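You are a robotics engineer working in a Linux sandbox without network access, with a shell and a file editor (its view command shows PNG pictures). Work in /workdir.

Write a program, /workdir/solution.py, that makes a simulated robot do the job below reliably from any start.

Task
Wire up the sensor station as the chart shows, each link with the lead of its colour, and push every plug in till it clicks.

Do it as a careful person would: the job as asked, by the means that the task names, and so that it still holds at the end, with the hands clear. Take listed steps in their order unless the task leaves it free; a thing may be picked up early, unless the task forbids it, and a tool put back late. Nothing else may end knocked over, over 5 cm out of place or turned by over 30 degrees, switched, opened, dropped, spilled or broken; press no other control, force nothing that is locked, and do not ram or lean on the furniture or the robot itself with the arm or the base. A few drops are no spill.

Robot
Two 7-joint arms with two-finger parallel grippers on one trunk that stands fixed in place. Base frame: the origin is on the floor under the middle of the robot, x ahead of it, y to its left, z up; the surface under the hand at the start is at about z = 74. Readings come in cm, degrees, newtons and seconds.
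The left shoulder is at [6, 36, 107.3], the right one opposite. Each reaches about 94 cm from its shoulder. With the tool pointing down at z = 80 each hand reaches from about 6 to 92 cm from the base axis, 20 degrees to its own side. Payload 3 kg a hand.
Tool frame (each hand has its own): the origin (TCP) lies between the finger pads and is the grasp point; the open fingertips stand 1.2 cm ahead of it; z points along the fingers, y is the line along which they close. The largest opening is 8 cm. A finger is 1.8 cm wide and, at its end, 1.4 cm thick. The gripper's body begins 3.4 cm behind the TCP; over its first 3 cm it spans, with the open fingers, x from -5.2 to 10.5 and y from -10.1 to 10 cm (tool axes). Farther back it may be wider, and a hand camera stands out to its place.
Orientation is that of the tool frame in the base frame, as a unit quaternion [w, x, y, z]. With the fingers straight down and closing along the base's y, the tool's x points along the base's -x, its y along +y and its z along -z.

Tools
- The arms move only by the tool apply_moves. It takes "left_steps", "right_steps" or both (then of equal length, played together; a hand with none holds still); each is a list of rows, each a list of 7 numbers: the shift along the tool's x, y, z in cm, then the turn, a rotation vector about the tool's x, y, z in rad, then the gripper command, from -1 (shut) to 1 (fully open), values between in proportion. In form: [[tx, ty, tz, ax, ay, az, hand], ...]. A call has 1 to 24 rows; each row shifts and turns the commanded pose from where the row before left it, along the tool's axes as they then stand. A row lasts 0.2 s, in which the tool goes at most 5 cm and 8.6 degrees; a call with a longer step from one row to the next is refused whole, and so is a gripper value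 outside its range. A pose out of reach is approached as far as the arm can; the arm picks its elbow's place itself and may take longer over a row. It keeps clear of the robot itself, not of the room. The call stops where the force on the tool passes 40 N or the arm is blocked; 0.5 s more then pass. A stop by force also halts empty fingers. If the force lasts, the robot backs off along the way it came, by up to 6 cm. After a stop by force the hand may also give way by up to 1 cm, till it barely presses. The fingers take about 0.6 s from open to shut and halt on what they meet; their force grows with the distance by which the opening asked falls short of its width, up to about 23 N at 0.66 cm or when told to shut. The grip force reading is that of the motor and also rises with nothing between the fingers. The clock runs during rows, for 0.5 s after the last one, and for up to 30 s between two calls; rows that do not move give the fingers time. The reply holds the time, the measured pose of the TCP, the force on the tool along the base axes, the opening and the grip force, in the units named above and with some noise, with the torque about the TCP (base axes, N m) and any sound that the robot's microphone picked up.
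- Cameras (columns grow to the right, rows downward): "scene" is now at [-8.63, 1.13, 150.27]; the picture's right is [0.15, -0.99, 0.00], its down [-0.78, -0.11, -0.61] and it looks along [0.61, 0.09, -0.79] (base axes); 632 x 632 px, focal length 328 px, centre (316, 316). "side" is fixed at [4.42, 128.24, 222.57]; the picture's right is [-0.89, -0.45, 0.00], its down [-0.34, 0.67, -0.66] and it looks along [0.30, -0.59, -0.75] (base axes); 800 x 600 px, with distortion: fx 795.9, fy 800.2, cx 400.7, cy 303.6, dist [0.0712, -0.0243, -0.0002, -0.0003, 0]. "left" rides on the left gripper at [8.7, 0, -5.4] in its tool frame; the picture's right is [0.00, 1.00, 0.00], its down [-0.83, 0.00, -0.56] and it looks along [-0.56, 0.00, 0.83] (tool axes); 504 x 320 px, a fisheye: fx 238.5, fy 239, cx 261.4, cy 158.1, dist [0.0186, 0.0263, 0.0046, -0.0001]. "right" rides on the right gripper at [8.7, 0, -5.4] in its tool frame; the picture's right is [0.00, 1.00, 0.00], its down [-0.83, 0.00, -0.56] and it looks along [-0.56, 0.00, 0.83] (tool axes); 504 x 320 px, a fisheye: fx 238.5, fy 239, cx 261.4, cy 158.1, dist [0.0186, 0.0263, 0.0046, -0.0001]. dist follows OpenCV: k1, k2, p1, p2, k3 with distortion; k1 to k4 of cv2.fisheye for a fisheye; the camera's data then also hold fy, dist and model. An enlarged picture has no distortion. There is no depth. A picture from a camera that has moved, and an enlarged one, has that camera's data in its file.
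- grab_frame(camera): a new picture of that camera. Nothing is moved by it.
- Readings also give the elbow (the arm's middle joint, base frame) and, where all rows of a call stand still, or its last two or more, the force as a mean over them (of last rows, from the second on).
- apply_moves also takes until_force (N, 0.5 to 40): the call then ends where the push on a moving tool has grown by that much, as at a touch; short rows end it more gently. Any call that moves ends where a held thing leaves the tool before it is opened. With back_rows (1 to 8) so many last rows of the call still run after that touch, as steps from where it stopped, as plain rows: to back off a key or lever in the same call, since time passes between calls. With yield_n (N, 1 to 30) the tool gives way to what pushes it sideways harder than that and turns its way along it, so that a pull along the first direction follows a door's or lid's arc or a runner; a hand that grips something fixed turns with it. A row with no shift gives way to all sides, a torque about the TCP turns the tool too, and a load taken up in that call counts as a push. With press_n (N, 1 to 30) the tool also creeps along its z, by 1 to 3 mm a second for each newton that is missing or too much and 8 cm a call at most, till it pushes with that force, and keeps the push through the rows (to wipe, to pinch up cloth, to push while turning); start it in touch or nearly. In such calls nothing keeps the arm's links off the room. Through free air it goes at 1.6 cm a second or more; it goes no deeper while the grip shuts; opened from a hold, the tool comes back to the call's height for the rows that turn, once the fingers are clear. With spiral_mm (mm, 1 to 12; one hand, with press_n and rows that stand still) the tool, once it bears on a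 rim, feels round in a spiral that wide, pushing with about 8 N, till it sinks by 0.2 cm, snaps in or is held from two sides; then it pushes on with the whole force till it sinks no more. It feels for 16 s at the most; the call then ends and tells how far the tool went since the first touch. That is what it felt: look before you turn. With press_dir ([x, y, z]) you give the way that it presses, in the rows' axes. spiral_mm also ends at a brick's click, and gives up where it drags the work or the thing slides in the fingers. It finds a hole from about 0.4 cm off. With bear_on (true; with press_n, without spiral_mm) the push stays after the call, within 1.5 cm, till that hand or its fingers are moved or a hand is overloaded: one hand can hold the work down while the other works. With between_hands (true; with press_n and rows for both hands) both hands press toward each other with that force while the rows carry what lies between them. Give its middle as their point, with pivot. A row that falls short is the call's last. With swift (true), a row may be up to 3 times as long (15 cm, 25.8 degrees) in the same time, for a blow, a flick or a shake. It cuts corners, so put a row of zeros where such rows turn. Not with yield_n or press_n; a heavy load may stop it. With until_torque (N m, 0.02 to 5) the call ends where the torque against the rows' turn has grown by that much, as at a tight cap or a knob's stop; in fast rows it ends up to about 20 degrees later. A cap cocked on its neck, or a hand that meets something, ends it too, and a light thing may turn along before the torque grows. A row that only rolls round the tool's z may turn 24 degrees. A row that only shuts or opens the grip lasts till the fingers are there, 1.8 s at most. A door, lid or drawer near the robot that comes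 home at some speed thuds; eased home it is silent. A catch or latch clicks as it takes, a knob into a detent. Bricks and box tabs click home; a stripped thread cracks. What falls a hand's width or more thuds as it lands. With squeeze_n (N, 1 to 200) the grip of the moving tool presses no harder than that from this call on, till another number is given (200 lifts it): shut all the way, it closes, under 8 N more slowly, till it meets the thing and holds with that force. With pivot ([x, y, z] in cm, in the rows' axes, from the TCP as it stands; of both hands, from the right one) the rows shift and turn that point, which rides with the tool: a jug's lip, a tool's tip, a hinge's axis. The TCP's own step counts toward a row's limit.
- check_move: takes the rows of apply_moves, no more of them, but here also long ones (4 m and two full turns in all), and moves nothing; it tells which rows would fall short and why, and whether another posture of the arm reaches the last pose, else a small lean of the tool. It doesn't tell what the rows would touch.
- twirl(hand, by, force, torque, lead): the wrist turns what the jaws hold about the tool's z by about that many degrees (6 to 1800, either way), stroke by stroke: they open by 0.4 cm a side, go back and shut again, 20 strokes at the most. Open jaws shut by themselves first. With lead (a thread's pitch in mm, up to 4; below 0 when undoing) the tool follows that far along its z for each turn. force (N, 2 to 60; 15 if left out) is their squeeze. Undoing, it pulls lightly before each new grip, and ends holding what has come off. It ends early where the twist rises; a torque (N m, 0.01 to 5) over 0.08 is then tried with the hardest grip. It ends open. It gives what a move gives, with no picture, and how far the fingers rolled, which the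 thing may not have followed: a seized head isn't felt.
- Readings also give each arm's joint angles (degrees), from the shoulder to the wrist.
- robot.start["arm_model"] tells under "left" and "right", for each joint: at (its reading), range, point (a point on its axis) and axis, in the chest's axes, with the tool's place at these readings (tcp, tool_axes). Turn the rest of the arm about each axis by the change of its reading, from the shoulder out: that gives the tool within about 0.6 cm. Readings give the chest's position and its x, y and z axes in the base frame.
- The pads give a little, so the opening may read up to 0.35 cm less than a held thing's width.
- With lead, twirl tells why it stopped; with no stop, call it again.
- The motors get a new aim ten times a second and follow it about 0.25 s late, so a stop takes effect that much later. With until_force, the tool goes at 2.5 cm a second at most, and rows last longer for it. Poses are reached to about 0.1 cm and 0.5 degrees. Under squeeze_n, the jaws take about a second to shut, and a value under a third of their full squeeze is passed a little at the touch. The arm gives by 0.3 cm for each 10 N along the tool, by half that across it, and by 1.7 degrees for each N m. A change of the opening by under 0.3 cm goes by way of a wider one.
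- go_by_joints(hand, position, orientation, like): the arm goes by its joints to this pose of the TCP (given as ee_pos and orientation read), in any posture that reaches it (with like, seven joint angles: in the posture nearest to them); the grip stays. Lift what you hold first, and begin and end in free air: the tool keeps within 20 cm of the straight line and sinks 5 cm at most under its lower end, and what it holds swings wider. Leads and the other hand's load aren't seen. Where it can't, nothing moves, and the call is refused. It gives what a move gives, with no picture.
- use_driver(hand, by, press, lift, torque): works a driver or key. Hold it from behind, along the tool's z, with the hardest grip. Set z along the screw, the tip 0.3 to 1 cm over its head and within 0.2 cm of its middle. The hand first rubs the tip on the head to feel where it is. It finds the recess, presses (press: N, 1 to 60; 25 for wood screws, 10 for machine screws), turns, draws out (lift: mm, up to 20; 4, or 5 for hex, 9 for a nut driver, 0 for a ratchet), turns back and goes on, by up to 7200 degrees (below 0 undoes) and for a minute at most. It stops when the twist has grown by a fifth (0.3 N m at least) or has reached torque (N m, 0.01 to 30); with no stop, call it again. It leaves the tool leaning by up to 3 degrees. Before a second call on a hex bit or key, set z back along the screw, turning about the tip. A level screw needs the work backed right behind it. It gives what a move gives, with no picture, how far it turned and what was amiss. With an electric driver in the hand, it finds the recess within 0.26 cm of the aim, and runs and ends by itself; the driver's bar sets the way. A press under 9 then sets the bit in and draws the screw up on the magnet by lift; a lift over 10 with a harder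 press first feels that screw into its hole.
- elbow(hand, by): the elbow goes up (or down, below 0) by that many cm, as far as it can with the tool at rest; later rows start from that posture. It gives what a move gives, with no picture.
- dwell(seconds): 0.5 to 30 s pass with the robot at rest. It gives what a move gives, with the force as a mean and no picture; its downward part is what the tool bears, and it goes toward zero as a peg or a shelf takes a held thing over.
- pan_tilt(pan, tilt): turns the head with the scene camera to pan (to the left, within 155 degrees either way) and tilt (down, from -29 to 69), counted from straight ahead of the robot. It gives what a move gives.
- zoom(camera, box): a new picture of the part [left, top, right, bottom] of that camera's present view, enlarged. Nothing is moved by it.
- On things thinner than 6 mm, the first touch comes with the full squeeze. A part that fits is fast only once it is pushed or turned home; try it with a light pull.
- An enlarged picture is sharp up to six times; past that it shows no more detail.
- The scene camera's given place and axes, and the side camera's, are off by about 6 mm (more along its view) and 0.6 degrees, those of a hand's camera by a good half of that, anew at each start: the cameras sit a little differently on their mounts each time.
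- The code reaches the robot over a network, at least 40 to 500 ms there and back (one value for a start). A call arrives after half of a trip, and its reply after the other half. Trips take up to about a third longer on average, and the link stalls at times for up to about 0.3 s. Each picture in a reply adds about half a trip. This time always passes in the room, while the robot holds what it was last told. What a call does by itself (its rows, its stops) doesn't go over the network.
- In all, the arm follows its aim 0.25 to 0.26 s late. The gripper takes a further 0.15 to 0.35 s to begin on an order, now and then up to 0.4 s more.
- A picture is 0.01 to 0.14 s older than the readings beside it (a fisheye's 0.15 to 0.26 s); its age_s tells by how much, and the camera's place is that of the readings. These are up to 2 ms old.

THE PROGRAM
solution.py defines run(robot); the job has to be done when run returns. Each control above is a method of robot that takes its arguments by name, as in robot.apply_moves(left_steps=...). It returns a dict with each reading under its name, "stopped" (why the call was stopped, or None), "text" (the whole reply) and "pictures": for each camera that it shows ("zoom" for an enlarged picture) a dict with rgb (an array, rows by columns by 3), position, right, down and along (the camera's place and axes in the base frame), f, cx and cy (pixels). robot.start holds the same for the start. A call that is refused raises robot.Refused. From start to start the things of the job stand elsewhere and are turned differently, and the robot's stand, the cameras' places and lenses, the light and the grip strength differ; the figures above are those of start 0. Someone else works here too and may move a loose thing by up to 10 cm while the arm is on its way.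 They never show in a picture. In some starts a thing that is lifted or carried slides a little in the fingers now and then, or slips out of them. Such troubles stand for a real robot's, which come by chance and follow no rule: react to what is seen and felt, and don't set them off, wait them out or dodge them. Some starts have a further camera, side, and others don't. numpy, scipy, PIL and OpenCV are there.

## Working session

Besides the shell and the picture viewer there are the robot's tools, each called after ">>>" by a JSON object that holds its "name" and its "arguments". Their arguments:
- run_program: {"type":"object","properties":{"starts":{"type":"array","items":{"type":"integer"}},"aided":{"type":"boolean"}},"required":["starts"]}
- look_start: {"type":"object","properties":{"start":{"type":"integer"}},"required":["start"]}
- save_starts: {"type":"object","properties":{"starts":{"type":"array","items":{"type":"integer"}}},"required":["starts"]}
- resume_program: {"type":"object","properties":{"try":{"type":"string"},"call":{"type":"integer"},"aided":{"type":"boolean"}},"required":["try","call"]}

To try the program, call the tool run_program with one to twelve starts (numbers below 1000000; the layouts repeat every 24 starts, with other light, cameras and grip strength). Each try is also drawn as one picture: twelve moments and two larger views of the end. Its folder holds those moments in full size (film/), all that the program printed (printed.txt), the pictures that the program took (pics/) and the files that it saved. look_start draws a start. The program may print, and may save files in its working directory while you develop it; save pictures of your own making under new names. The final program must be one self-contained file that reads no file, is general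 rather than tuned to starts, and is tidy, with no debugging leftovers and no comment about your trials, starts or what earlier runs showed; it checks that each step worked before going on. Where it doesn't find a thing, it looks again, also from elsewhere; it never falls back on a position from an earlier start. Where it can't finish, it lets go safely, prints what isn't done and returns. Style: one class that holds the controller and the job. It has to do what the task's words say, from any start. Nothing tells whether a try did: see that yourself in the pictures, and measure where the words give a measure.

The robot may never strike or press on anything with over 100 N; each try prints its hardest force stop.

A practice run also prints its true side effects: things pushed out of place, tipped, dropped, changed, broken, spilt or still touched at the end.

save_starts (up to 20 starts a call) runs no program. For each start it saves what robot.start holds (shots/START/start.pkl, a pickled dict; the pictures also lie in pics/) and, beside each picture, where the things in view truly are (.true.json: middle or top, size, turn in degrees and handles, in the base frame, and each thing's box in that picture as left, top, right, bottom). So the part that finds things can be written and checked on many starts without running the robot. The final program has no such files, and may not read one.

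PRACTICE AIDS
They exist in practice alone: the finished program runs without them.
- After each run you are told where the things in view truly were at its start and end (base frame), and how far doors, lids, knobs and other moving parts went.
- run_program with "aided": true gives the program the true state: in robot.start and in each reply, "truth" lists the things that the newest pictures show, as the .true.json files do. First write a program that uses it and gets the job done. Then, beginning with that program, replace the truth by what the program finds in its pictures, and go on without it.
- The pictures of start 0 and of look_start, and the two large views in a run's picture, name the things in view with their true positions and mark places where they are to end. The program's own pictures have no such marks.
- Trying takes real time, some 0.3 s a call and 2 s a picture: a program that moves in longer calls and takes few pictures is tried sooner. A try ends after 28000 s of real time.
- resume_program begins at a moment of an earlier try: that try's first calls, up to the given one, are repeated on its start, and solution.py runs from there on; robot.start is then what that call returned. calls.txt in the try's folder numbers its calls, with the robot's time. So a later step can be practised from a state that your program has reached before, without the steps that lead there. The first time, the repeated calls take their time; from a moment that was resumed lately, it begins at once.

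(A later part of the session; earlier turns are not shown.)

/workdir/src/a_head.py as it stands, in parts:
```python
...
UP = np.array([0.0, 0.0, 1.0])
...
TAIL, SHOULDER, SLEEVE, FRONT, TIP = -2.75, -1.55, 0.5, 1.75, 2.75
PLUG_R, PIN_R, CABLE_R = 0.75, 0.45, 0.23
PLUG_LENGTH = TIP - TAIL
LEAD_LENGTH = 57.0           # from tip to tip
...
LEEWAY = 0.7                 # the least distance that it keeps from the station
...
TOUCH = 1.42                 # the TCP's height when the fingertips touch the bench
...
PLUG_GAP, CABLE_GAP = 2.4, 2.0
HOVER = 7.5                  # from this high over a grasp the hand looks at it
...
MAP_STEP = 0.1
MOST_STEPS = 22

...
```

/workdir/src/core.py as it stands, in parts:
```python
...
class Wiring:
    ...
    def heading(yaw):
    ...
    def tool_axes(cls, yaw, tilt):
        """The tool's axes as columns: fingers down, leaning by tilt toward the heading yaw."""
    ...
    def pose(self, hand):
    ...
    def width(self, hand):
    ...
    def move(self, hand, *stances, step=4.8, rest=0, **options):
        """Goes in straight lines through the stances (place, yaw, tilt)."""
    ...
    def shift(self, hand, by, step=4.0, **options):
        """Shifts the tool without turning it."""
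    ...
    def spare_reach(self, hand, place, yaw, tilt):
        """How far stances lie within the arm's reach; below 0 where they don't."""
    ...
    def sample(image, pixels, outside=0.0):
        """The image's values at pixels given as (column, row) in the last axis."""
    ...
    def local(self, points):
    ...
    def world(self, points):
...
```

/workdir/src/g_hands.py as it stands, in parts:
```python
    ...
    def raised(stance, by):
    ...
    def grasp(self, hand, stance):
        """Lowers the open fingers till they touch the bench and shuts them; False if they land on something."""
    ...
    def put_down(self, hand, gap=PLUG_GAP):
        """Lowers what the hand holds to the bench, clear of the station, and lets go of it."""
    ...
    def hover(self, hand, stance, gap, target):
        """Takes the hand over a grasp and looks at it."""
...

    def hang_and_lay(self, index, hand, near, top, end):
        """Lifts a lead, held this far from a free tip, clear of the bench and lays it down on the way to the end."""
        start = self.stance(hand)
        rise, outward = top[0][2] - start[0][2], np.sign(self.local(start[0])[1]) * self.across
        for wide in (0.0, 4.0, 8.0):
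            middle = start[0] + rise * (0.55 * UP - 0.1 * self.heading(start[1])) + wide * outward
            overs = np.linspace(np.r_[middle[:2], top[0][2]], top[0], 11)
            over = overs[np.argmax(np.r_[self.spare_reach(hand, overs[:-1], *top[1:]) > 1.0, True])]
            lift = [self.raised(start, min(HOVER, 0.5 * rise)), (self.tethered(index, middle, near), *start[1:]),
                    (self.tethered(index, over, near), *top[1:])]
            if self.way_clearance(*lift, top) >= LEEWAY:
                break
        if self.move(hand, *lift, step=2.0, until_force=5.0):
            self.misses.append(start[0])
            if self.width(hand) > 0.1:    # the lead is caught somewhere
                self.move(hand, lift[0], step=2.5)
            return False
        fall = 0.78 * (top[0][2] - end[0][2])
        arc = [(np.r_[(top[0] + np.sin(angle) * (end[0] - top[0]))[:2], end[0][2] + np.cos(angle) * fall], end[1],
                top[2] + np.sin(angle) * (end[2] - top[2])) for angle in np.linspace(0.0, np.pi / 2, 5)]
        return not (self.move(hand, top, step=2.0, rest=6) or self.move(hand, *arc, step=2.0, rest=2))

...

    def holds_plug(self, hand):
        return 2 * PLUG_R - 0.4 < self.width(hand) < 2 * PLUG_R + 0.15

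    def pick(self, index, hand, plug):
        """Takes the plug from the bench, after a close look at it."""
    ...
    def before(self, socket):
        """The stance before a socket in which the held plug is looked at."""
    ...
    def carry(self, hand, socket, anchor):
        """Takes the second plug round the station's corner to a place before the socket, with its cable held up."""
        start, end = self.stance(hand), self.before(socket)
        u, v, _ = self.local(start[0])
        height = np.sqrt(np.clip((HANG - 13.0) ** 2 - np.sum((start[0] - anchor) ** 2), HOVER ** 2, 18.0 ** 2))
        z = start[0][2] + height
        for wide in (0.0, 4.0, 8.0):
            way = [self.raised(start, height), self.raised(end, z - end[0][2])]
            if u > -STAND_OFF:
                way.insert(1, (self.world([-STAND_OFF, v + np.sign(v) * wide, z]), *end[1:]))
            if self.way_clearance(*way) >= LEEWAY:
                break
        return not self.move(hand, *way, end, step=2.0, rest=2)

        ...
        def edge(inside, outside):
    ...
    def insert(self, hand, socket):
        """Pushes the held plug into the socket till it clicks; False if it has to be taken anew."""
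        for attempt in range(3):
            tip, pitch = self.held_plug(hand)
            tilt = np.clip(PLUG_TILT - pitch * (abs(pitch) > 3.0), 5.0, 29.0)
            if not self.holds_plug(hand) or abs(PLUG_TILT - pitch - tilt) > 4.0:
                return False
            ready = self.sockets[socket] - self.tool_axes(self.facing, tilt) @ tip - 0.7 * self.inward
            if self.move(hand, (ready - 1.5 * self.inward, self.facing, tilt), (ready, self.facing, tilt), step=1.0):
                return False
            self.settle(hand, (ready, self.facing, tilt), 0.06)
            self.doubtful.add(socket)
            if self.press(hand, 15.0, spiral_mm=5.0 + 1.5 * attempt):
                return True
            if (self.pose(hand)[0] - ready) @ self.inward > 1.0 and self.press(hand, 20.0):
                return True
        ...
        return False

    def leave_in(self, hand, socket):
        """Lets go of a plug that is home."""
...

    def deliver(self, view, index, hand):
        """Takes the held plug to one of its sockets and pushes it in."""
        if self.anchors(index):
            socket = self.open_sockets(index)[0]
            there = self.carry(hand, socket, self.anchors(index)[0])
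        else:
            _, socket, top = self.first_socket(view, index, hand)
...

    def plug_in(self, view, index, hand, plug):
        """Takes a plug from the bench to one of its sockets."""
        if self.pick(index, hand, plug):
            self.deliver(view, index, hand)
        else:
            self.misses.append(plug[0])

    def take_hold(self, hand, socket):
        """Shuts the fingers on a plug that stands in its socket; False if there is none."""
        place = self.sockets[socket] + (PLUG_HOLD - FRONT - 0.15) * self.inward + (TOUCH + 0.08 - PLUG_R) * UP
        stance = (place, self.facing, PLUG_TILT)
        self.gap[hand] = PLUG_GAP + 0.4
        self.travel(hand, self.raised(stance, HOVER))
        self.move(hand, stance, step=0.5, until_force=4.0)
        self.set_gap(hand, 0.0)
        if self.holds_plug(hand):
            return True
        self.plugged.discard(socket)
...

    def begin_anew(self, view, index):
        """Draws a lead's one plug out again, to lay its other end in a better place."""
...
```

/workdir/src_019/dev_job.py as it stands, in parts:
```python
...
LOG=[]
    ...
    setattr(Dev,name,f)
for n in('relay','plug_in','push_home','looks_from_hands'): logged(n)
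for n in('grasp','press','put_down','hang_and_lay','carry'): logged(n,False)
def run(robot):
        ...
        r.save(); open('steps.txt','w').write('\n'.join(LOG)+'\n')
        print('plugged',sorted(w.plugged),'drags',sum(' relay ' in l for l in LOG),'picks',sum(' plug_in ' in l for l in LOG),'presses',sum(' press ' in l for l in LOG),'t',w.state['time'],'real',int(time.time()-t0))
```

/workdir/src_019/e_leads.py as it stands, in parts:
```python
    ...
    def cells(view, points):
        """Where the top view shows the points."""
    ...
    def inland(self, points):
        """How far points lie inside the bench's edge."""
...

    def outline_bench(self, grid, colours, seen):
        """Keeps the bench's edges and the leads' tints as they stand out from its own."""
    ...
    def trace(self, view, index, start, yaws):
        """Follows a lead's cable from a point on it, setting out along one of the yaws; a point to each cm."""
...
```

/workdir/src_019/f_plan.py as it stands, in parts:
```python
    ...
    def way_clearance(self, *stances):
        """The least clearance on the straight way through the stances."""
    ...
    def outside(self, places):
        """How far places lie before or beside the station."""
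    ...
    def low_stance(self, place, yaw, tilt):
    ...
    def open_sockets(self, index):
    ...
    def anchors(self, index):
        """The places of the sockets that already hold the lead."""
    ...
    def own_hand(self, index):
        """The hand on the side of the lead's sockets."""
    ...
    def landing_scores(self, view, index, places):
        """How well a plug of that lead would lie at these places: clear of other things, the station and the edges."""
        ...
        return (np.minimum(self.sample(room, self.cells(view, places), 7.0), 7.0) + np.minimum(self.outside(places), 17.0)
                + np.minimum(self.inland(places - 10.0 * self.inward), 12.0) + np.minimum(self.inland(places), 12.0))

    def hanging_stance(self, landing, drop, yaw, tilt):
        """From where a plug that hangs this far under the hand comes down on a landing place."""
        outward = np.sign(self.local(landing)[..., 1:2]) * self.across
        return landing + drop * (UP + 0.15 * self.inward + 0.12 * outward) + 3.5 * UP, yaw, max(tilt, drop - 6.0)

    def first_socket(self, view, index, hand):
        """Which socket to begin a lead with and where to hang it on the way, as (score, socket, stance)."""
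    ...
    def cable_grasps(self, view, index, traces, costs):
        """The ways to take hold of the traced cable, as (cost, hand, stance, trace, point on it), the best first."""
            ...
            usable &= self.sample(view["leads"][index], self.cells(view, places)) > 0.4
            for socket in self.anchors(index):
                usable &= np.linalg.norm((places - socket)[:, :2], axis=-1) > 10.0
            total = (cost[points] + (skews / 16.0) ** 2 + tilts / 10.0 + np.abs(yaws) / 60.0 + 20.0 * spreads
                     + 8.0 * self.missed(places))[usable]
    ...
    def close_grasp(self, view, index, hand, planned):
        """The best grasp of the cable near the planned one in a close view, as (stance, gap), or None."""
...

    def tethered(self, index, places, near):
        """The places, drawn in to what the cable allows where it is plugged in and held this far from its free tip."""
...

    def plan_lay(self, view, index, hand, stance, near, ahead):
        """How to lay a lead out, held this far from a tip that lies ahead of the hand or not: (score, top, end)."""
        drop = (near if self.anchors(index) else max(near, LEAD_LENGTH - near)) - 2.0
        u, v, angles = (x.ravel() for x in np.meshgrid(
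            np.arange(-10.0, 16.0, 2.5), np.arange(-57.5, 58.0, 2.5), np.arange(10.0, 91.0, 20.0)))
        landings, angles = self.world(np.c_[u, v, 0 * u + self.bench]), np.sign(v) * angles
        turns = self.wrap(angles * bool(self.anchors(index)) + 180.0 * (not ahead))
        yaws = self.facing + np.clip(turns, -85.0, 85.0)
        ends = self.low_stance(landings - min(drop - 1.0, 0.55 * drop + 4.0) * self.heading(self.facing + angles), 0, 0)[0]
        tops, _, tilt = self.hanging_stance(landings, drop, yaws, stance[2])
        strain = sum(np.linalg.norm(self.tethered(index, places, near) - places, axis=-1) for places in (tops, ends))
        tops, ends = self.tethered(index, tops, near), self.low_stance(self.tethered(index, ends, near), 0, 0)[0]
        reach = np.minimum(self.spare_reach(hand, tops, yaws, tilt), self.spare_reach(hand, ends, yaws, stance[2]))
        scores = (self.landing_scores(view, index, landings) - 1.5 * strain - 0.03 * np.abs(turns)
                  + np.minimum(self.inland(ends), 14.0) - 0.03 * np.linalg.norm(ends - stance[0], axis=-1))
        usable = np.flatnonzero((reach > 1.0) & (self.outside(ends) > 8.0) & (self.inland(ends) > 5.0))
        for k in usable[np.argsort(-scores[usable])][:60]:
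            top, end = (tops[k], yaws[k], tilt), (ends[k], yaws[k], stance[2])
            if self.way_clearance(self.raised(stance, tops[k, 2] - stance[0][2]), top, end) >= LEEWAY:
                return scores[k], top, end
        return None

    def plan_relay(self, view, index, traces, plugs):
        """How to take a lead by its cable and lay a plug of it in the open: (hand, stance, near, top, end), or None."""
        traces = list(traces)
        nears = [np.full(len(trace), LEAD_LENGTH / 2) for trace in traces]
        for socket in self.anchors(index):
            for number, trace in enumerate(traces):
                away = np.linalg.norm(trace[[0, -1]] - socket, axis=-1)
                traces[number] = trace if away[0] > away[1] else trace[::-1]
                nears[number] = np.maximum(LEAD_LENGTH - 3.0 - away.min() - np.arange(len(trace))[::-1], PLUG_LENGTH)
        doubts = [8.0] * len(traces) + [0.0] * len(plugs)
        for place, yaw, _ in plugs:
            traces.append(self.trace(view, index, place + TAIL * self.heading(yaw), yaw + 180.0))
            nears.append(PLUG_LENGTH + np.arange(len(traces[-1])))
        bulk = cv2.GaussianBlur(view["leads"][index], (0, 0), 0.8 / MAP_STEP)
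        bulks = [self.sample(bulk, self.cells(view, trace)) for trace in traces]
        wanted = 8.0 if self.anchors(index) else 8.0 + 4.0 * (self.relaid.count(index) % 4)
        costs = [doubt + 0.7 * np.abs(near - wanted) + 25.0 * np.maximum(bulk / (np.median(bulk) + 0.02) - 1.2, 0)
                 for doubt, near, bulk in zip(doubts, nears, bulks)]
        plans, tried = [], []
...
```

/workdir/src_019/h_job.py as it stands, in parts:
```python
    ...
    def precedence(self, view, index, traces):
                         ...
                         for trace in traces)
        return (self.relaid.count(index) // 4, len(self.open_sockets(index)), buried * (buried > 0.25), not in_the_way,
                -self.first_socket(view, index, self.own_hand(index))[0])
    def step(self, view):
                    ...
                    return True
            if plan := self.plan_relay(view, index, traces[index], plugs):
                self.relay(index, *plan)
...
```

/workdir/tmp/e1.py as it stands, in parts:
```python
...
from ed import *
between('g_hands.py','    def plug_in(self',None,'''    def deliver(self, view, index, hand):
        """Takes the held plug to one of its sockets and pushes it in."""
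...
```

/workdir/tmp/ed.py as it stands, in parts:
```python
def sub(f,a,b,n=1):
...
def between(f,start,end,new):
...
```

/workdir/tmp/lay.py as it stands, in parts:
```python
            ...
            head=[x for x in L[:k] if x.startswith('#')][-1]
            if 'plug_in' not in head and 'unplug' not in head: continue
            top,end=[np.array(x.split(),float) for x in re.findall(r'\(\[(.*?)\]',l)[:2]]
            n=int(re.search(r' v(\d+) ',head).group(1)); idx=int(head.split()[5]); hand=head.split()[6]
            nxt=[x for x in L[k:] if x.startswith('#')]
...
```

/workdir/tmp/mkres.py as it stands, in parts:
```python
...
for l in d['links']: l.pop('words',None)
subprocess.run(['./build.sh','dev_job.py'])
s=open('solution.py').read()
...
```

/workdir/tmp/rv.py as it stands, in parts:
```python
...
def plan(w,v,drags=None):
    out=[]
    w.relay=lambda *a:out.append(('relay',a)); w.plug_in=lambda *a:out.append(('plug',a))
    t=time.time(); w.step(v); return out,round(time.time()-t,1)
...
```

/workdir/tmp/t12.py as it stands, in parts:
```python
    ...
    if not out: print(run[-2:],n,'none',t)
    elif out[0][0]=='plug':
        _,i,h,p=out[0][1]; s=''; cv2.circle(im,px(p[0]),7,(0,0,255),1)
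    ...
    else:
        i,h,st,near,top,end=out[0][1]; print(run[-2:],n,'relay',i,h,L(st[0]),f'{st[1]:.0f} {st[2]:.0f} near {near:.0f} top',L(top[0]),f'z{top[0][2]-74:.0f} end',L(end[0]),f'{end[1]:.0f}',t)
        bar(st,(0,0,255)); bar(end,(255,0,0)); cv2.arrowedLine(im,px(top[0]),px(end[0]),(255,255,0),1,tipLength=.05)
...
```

```bash
cd /workdir && cat > tmp/e2.py <<'EOF'
import sys; sys.path.insert(0,'tmp')
from ed import *
sub('e_leads.py','''    def outline_bench(''','''    def drawn_in(self, place, by):
        """The place, brought at least this far inside the bench's edge."""
        for *normal, offset in self.edges:
            place = place - max(place[:2] @ normal + offset + by, 0.0) * np.r_[normal, 0.0]
        return place

    def outline_bench(''')
sub('f_plan.py','np.minimum(self.inland(places), 12.0))','np.minimum(self.inland(places), 16.0))')
sub('f_plan.py','0.15 * self.inward + 0.12 * outward','0.11 * self.inward + 0.09 * outward')
sub('f_plan.py','''            for socket in self.anchors(index):
                usable &= np.linalg.norm((places - socket)[:, :2], axis=-1) > 10.0
''','')
between('f_plan.py','    def tethered(self',None,'''    def plan_lay(self, view, index, hand, stance, near, ahead):
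        """How to lay a lead out, held this far from a tip that lies ahead of the hand or not: (score, top, end)."""
        drop = max(near, LEAD_LENGTH - near) - 2.0
        u, v, angles = (x.ravel() for x in np.meshgrid(
            np.arange(-10.0, 16.0, 2.5), np.arange(-57.5, 58.0, 2.5), np.arange(10.0, 91.0, 20.0)))
        landings = self.world(np.c_[u, v, 0 * u + self.bench])
        yaws = self.facing + np.sign(v) * (0.0 if ahead else 75.0)
        ends = landings - (0.55 * drop + 4.0) * self.heading(self.facing + np.sign(v) * angles) + (TOUCH + 2.0) * UP
        tops, _, tilt = self.hanging_stance(landings, drop, yaws, stance[2])
        reach = np.minimum(self.spare_reach(hand, tops, yaws, tilt), self.spare_reach(hand, ends, yaws, stance[2]))
        scores = (self.landing_scores(view, index, landings) + np.minimum(self.inland(ends), 14.0)
                  - 0.03 * np.linalg.norm(ends - stance[0], axis=-1) - 2.5 * (not ahead))
        usable = np.flatnonzero((reach > 1.0) & (self.outside(ends) > 8.0) & (self.inland(ends) > 5.0))
        for k in usable[np.argsort(-scores[usable])][:60]:
            top, end = (tops[k], yaws[k], tilt), (ends[k], yaws[k], stance[2])
            if self.way_clearance(self.raised(stance, tops[k, 2] - stance[0][2]), top, end,
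                                  self.low_stance(*end)) >= LEEWAY:
                return scores[k], top, end
        return None

    def plan_relay(self, view, index, traces, plugs):
        """How to take a loose lead by its cable and lay a plug of it in the open: (hand, stance, top, end), or None."""
        tails = [self.trace(view, index, place + TAIL * self.heading(yaw), yaw + 180.0) for place, yaw, _ in plugs]
        nears = ([PLUG_LENGTH + np.arange(len(trace)) for trace in tails]
                 + [np.full(len(trace), LEAD_LENGTH / 2) for trace in traces])
        doubts = [0.0] * len(tails) + [8.0] * len(traces)
        traces, wanted = tails + traces, 8.0 + 4.0 * (self.relaid.count(index) % 4)
        bulk = cv2.GaussianBlur(view["leads"][index], (0, 0), 0.8 / MAP_STEP)
        bulks = [self.sample(bulk, self.cells(view, trace)) for trace in traces]
        costs = [doubt + 0.7 * np.abs(near - wanted) + 25.0 * np.maximum(bulk / (np.median(bulk) + 0.02) - 1.2, 0)
                 for doubt, near, bulk in zip(doubts, nears, bulks)]
        plans, tried = [], []
        for cost, hand, stance, number, point in self.cable_grasps(view, index, traces, costs):
            if any(hand == other and np.linalg.norm(stance[0] - place) < 4.0 and abs(stance[1] - yaw) < 90.0
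                   for other, (place, yaw, _) in tried):
                continue
            tried.append((hand, stance))
            near, onward = nears[number][point], traces[number][point - 1] - traces[number][point + 1]
            ahead = (onward @ self.heading(stance[1]) > 0) == (near <= LEAD_LENGTH / 2)
            if lay := self.plan_lay(view, index, hand, stance, near, ahead):
                plans.append((cost - lay[0], hand, stance, *lay[1:]))
            if plans and len(tried) >= 4 or len(tried) == 10:
                break
        return min(plans, key=lambda plan: plan[0])[1:] if plans else None
''')
between('g_hands.py','    def hang_and_lay(','    def holds_plug','''    def hang_and_lay(self, hand, top, end, via=None):
        """Lifts the held lead clear of the bench, over the place via, and lays it down between top and end."""
        start = self.stance(hand)
        rise, outward = top[0][2] - start[0][2], np.sign(self.local(start[0])[1]) * self.across
        if via is None:
            via = self.drawn_in(start[0] - 0.1 * rise * self.heading(start[1]), 14.0)
        for wide in (0.0, 4.0, 8.0):
            middle = np.r_[via[:2], start[0][2] + 0.55 * rise] + wide * outward
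            overs = np.linspace(np.r_[middle[:2], top[0][2]], top[0], 11)
            over = overs[np.argmax(np.r_[self.spare_reach(hand, overs[:-1], *top[1:]) > 1.0, True])]
            lift = [self.raised(start, HOVER), (middle, *start[1:]), (over, *top[1:])]
            if self.way_clearance(*lift, top) >= LEEWAY:
                break
        if self.move(hand, *lift, step=2.0, until_force=5.0):
            self.misses.append(start[0])
            if self.width(hand) > 0.1:    # the lead is caught somewhere
                self.move(hand, lift[0], step=2.5)
            return False
        return not (self.move(hand, top, step=1.2, rest=12)
                    or self.move(hand, self.raised(top, -5.0), end, step=3.5, rest=3))

    def relay(self, index, hand, planned, top, end):
        """Takes the cable near the planned stance and lays the lead out anew."""
        self.relaid.append(index)
        self.misses.append(planned[0])
        view = self.hover(hand, planned, CABLE_GAP, planned[0] - (TOUCH - CABLE_R) * UP)
        found = self.close_grasp(view, index, hand, planned)
        if found is None:
            return
        stance, gap = found
        self.gap[hand] = gap
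        if self.grasp(hand, stance) and self.width(hand) > 0.1:
            self.hang_and_lay(hand, top, end)
        self.put_down(hand, gap)

''')
sub('g_hands.py','''            way = [self.raised(start, height), self.raised(end, z - end[0][2])]
''','''            way = [self.raised(start, height), (np.r_[end[0][:2], z] - 9.0 * self.inward, *end[1:])]
''')
sub('g_hands.py','''        for attempt in range(3):
            tip, pitch''','''        for attempt, sweep in enumerate((0.0, 2.0, -1.5)):    # a sweep takes a cable away from the socket
            tip, pitch''')
sub('g_hands.py','''            ready = self.sockets[socket] - self.tool_axes(self.facing, tilt) @ tip - 0.7 * self.inward
            if self.move(hand, (ready - 1.5 * self.inward, self.facing, tilt), (ready, self.facing, tilt), step=1.0):
                return False
''','''            short = 0.45 if sweep else 0.7
            ready = self.sockets[socket] - self.tool_axes(self.facing, tilt) @ tip - short * self.inward
            way = (ready + sweep * UP - 1.5 * self.inward, ready + sweep * UP, ready)
            if self.move(hand, *((place, self.facing, tilt) for place in way), step=1.0):
                return False
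''')
sub('g_hands.py',"@ self.inward > 1.0 and","@ self.inward > short + 0.3 and")
between('g_hands.py','    def deliver(','    def take_hold','''    def plug_in(self, view, index, hand, plug):
        """Takes a plug from the bench to one of its sockets."""
        if not self.pick(index, hand, plug):
            self.misses.append(plug[0])
            return
        if self.anchors(index):
            socket = self.open_sockets(index)[0]
            there = self.carry(hand, socket, self.anchors(index)[0])
        else:
            _, socket, top = self.first_socket(view, index, hand)
            there = self.hang_and_lay(hand, top, self.before(socket))
        if there and self.insert(hand, socket):
            self.leave_in(hand, socket)
        else:
            self.put_down(hand)

''')
between('g_hands.py','    def begin_anew(',None,'''    def begin_anew(self, view, index, on_bench):
        """Draws a lead's one plug out, lays the other end in a better place and plugs it in again."""
        hand, (socket,) = self.own_hand(index), self.plugged.intersection(self.links[index]["sockets"])
        self.relaid.append(index)
        if not self.take_hold(hand, socket):
            return
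        self.shift(hand, -1.5 * self.inward, step=0.25)
        self.plugged.discard(socket)
        self.doubtful = {socket}
        self.move(hand, self.before(socket), step=1.0)
        if self.holds_plug(hand):
            self.doubtful.discard(socket)
            place = self.pose(hand)[0]
            _, socket, top = self.first_socket(view, index, hand)
            past_edge = place - (self.inland(place) + 2.0) * self.inward
            if not self.hang_and_lay(hand, top, self.before(socket), 0.3 * place + 0.7 * top[0] if on_bench else past_edge):
                self.move(hand, self.before(socket), step=2.0)
        if self.holds_plug(hand) and self.insert(hand, socket):
            self.leave_in(hand, socket)
        else:
            self.put_down(hand)
''')
sub('h_job.py','''            if plan := self.plan_relay''','''            if self.anchors(index):
                self.begin_anew(view, index, bool(plugs))
                return True
            if plan := self.plan_relay''')
sub('h_job.py','self.relaid.count(index) // 4','self.relaid.count(index) // 3')
sub('dev_job.py',"('relay','plug_in',","('relay','begin_anew','plug_in',")
sub('dev_job.py',"'picks',sum","'anew',sum(' begin_anew ' in l for l in LOG),'picks',sum")
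sub('a_head.py','MOST_STEPS = 22','MOST_STEPS = 26')
EOF
python3 tmp/e2.py && sed -i "s/w.relay=lambda \*a:out.append(('relay',a));/w.relay=lambda *a:out.append(('relay',a)); w.begin_anew=lambda *a:out.append(('anew',a));/" tmp/rv.py && sed -i "s/i,h,st,near,top,end=out\[0\]\[1\]/i,h,st,top,end=out[0][1]; near=0/; s/    elif out\[0\]\[0\]=='plug':/    elif out[0][0]=='anew': print(run[-2:],n,'anew',out[0][1][1:])\n    elif out[0][0]=='plug':/" tmp/t12.py && sed -i "s/if 'plug_in' not in head and 'unplug' not in head/if 'plug_in' not in head and 'anew' not in head/; s/hand=head.split()\[6\]/hand='?'/" tmp/lay.py && ./build.sh dev_job.py && python3 tmp/t12.py 019_start42:1,3,5,7,13,21 019_start48:1,3,5,10,24,14 019_start65:5,7,9
```

```text
42 1 relay 2 right [ -9. -31.] -16 3 near 0 top [ 20. -49.] z45 end [ -8. -32.] 0 4.8
42 3 relay 2 right [-10. -29.] -10 3 near 0 top [ 20. -49.] z46 end [ -9. -31.] 0 3.7
42 5 plug 2 right [  6. -45.] socket 1 top [  8. -52.] 65 3.4
42 7 plug 3 right [  4. -45.] socket 0 top [ 17. -54.] 62 2.8
42 13 plug 2 right [  6. -49.] socket 1 top [ 19. -49.] 67 2.6
42 21 plug 2 right [ 14. -44.]  2.1
48 1 relay 1 left [ 9. 38.] 33 3 near 0 top [15. 52.] z52 end [-10.  24.] 0 5.9
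48 3 relay 3 right [-10. -43.] -8 3 near 0 top [ 19. -53.] z40 end [ -6. -38.] 0 5.0
48 5 relay 3 right [  4. -43.] -30 3 near 0 top [ 15. -47.] z50 end [ -9. -20.] 0 5.1
48 10 plug 3 right [  1. -34.] socket 0 top [ 17. -54.] 66 3.7
48 24 anew (3, False)
48 14 anew (3, False)
65 5 relay 2 right [ -3. -37.] 23 3 near 0 top [ 20. -54.] z46 end [ -9. -36.] -0 4.8
65 7 relay 2 right [  1. -41.] -34 3 near 0 top [ 18. -49.] z50 end [-13. -30.] -0 5.5
65 9 relay 2 right [  3. -46.] 0 3 near 0 top [ 20. -49.] z51 end [-11. -30.] -0 8.2
```

View /workdir/tmp/a.png

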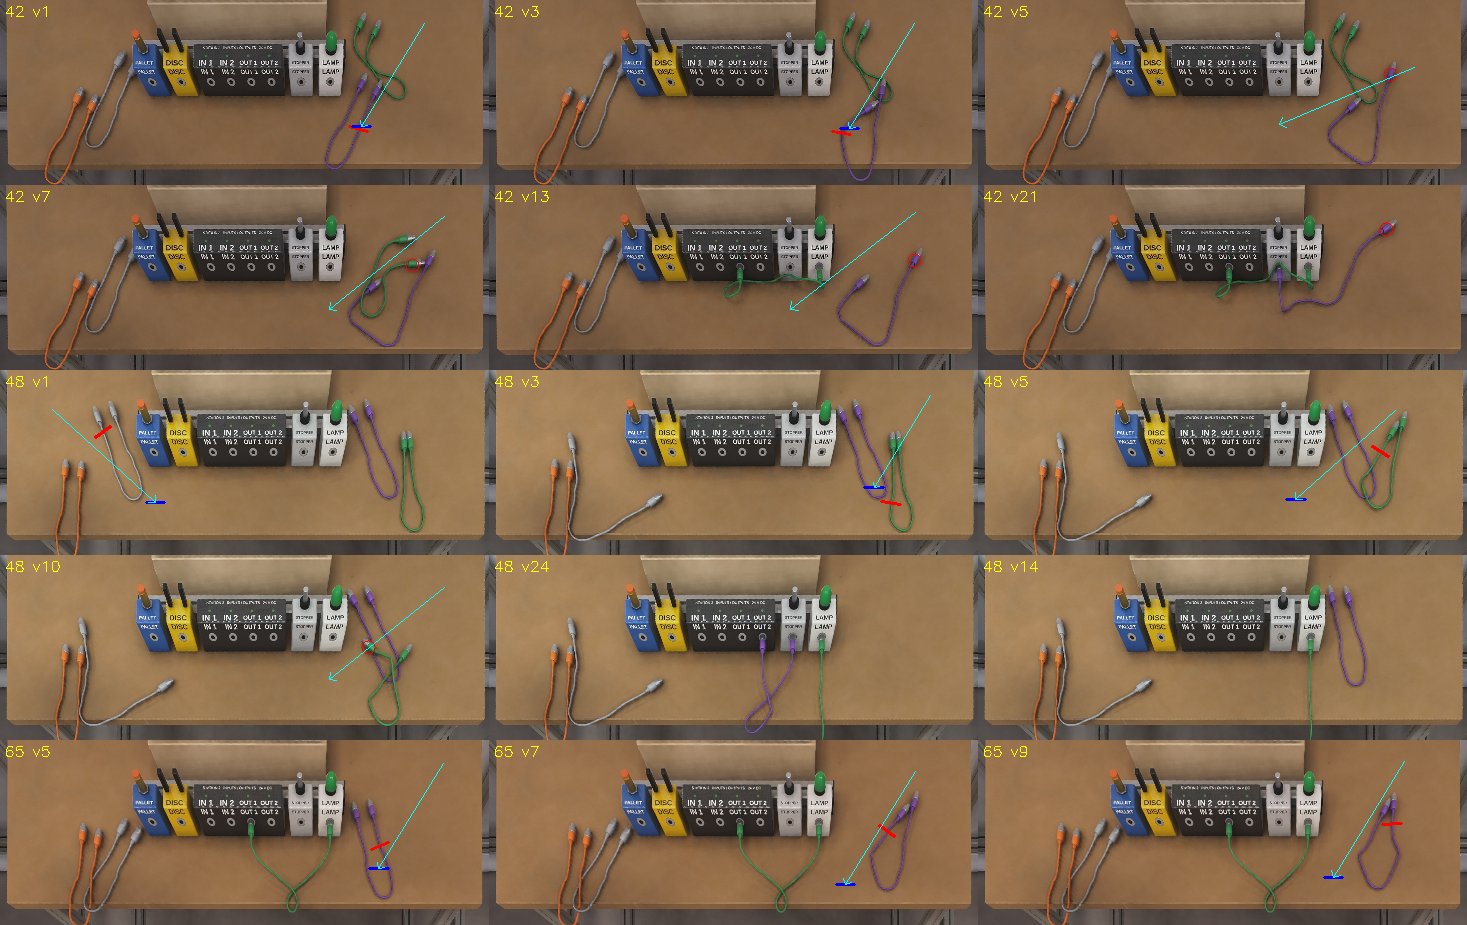

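```bash
cd /workdir && cat > tmp/e3.py <<'EOF'
import sys; sys.path.insert(0,'tmp')
from ed import *
sub('f_plan.py','''        u, v, angles = (x.ravel() for x in np.meshgrid(
            np.arange(-10.0, 16.0, 2.5), np.arange(-57.5, 58.0, 2.5), np.arange(10.0, 91.0, 20.0)))
''','''        u, v, angles, shares = (x.ravel() for x in np.meshgrid(
            np.arange(-10.0, 16.0, 2.5), np.arange(-57.5, 58.0, 2.5), np.arange(10.0, 91.0, 20.0), (0.55, 0.72)))
''')
sub('f_plan.py','''        ends = landings - (0.55 * drop + 4.0) * self.heading(self.facing + np.sign(v) * angles) + (TOUCH + 2.0) * UP
''','''        lays = (shares[:, None] * drop + 4.0) * self.heading(self.facing + np.sign(v) * angles)
        ends = landings - lays + (TOUCH + 2.0) * UP
''')
sub('f_plan.py','''- 2.5 * (not ahead))''','''- 2.5 * (not ahead) + near * (shares - 0.72))''')
EOF
python3 tmp/e3.py && ./build.sh dev_job.py && python3 tmp/t12.py 019_start42:1,3 019_start48:1,3,5 019_start65:5,7,9 && rm -rf src_024 && cp -r src src_024
```

```text
42 1 relay 2 right [ -9. -31.] -16 3 near 0 top [ 17. -51.] z45 end [ -9. -22.] 0 5.3
42 3 relay 2 right [-10. -29.] -10 3 near 0 top [ 17. -51.] z46 end [-10. -21.] 0 4.3
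48 1 relay 1 left [ 9. 38.] 33 3 near 0 top [10. 52.] z52 end [-8. 11.] 0 7.2
48 3 relay 3 right [ -6. -46.] -0 3 near 0 top [ 17. -54.] z43 end [ -8. -25.] 0 6.6
48 5 relay 3 right [  4. -43.] -30 3 near 0 top [  8. -52.] z50 end [-10. -12.] 0 3.7
65 5 relay 2 right [  2. -36.] 31 28 near 0 top [ 10. -52.] z51 end [ -8. -12.] -0 4.1
65 7 relay 2 right [  1. -41.] -34 3 near 0 top [ 18. -49.] z50 end [-12. -16.] -0 3.0
65 9 relay 2 right [  2. -41.] -23 3 near 0 top [  5. -52.] z50 end [-13. -12.] -0 4.1
```

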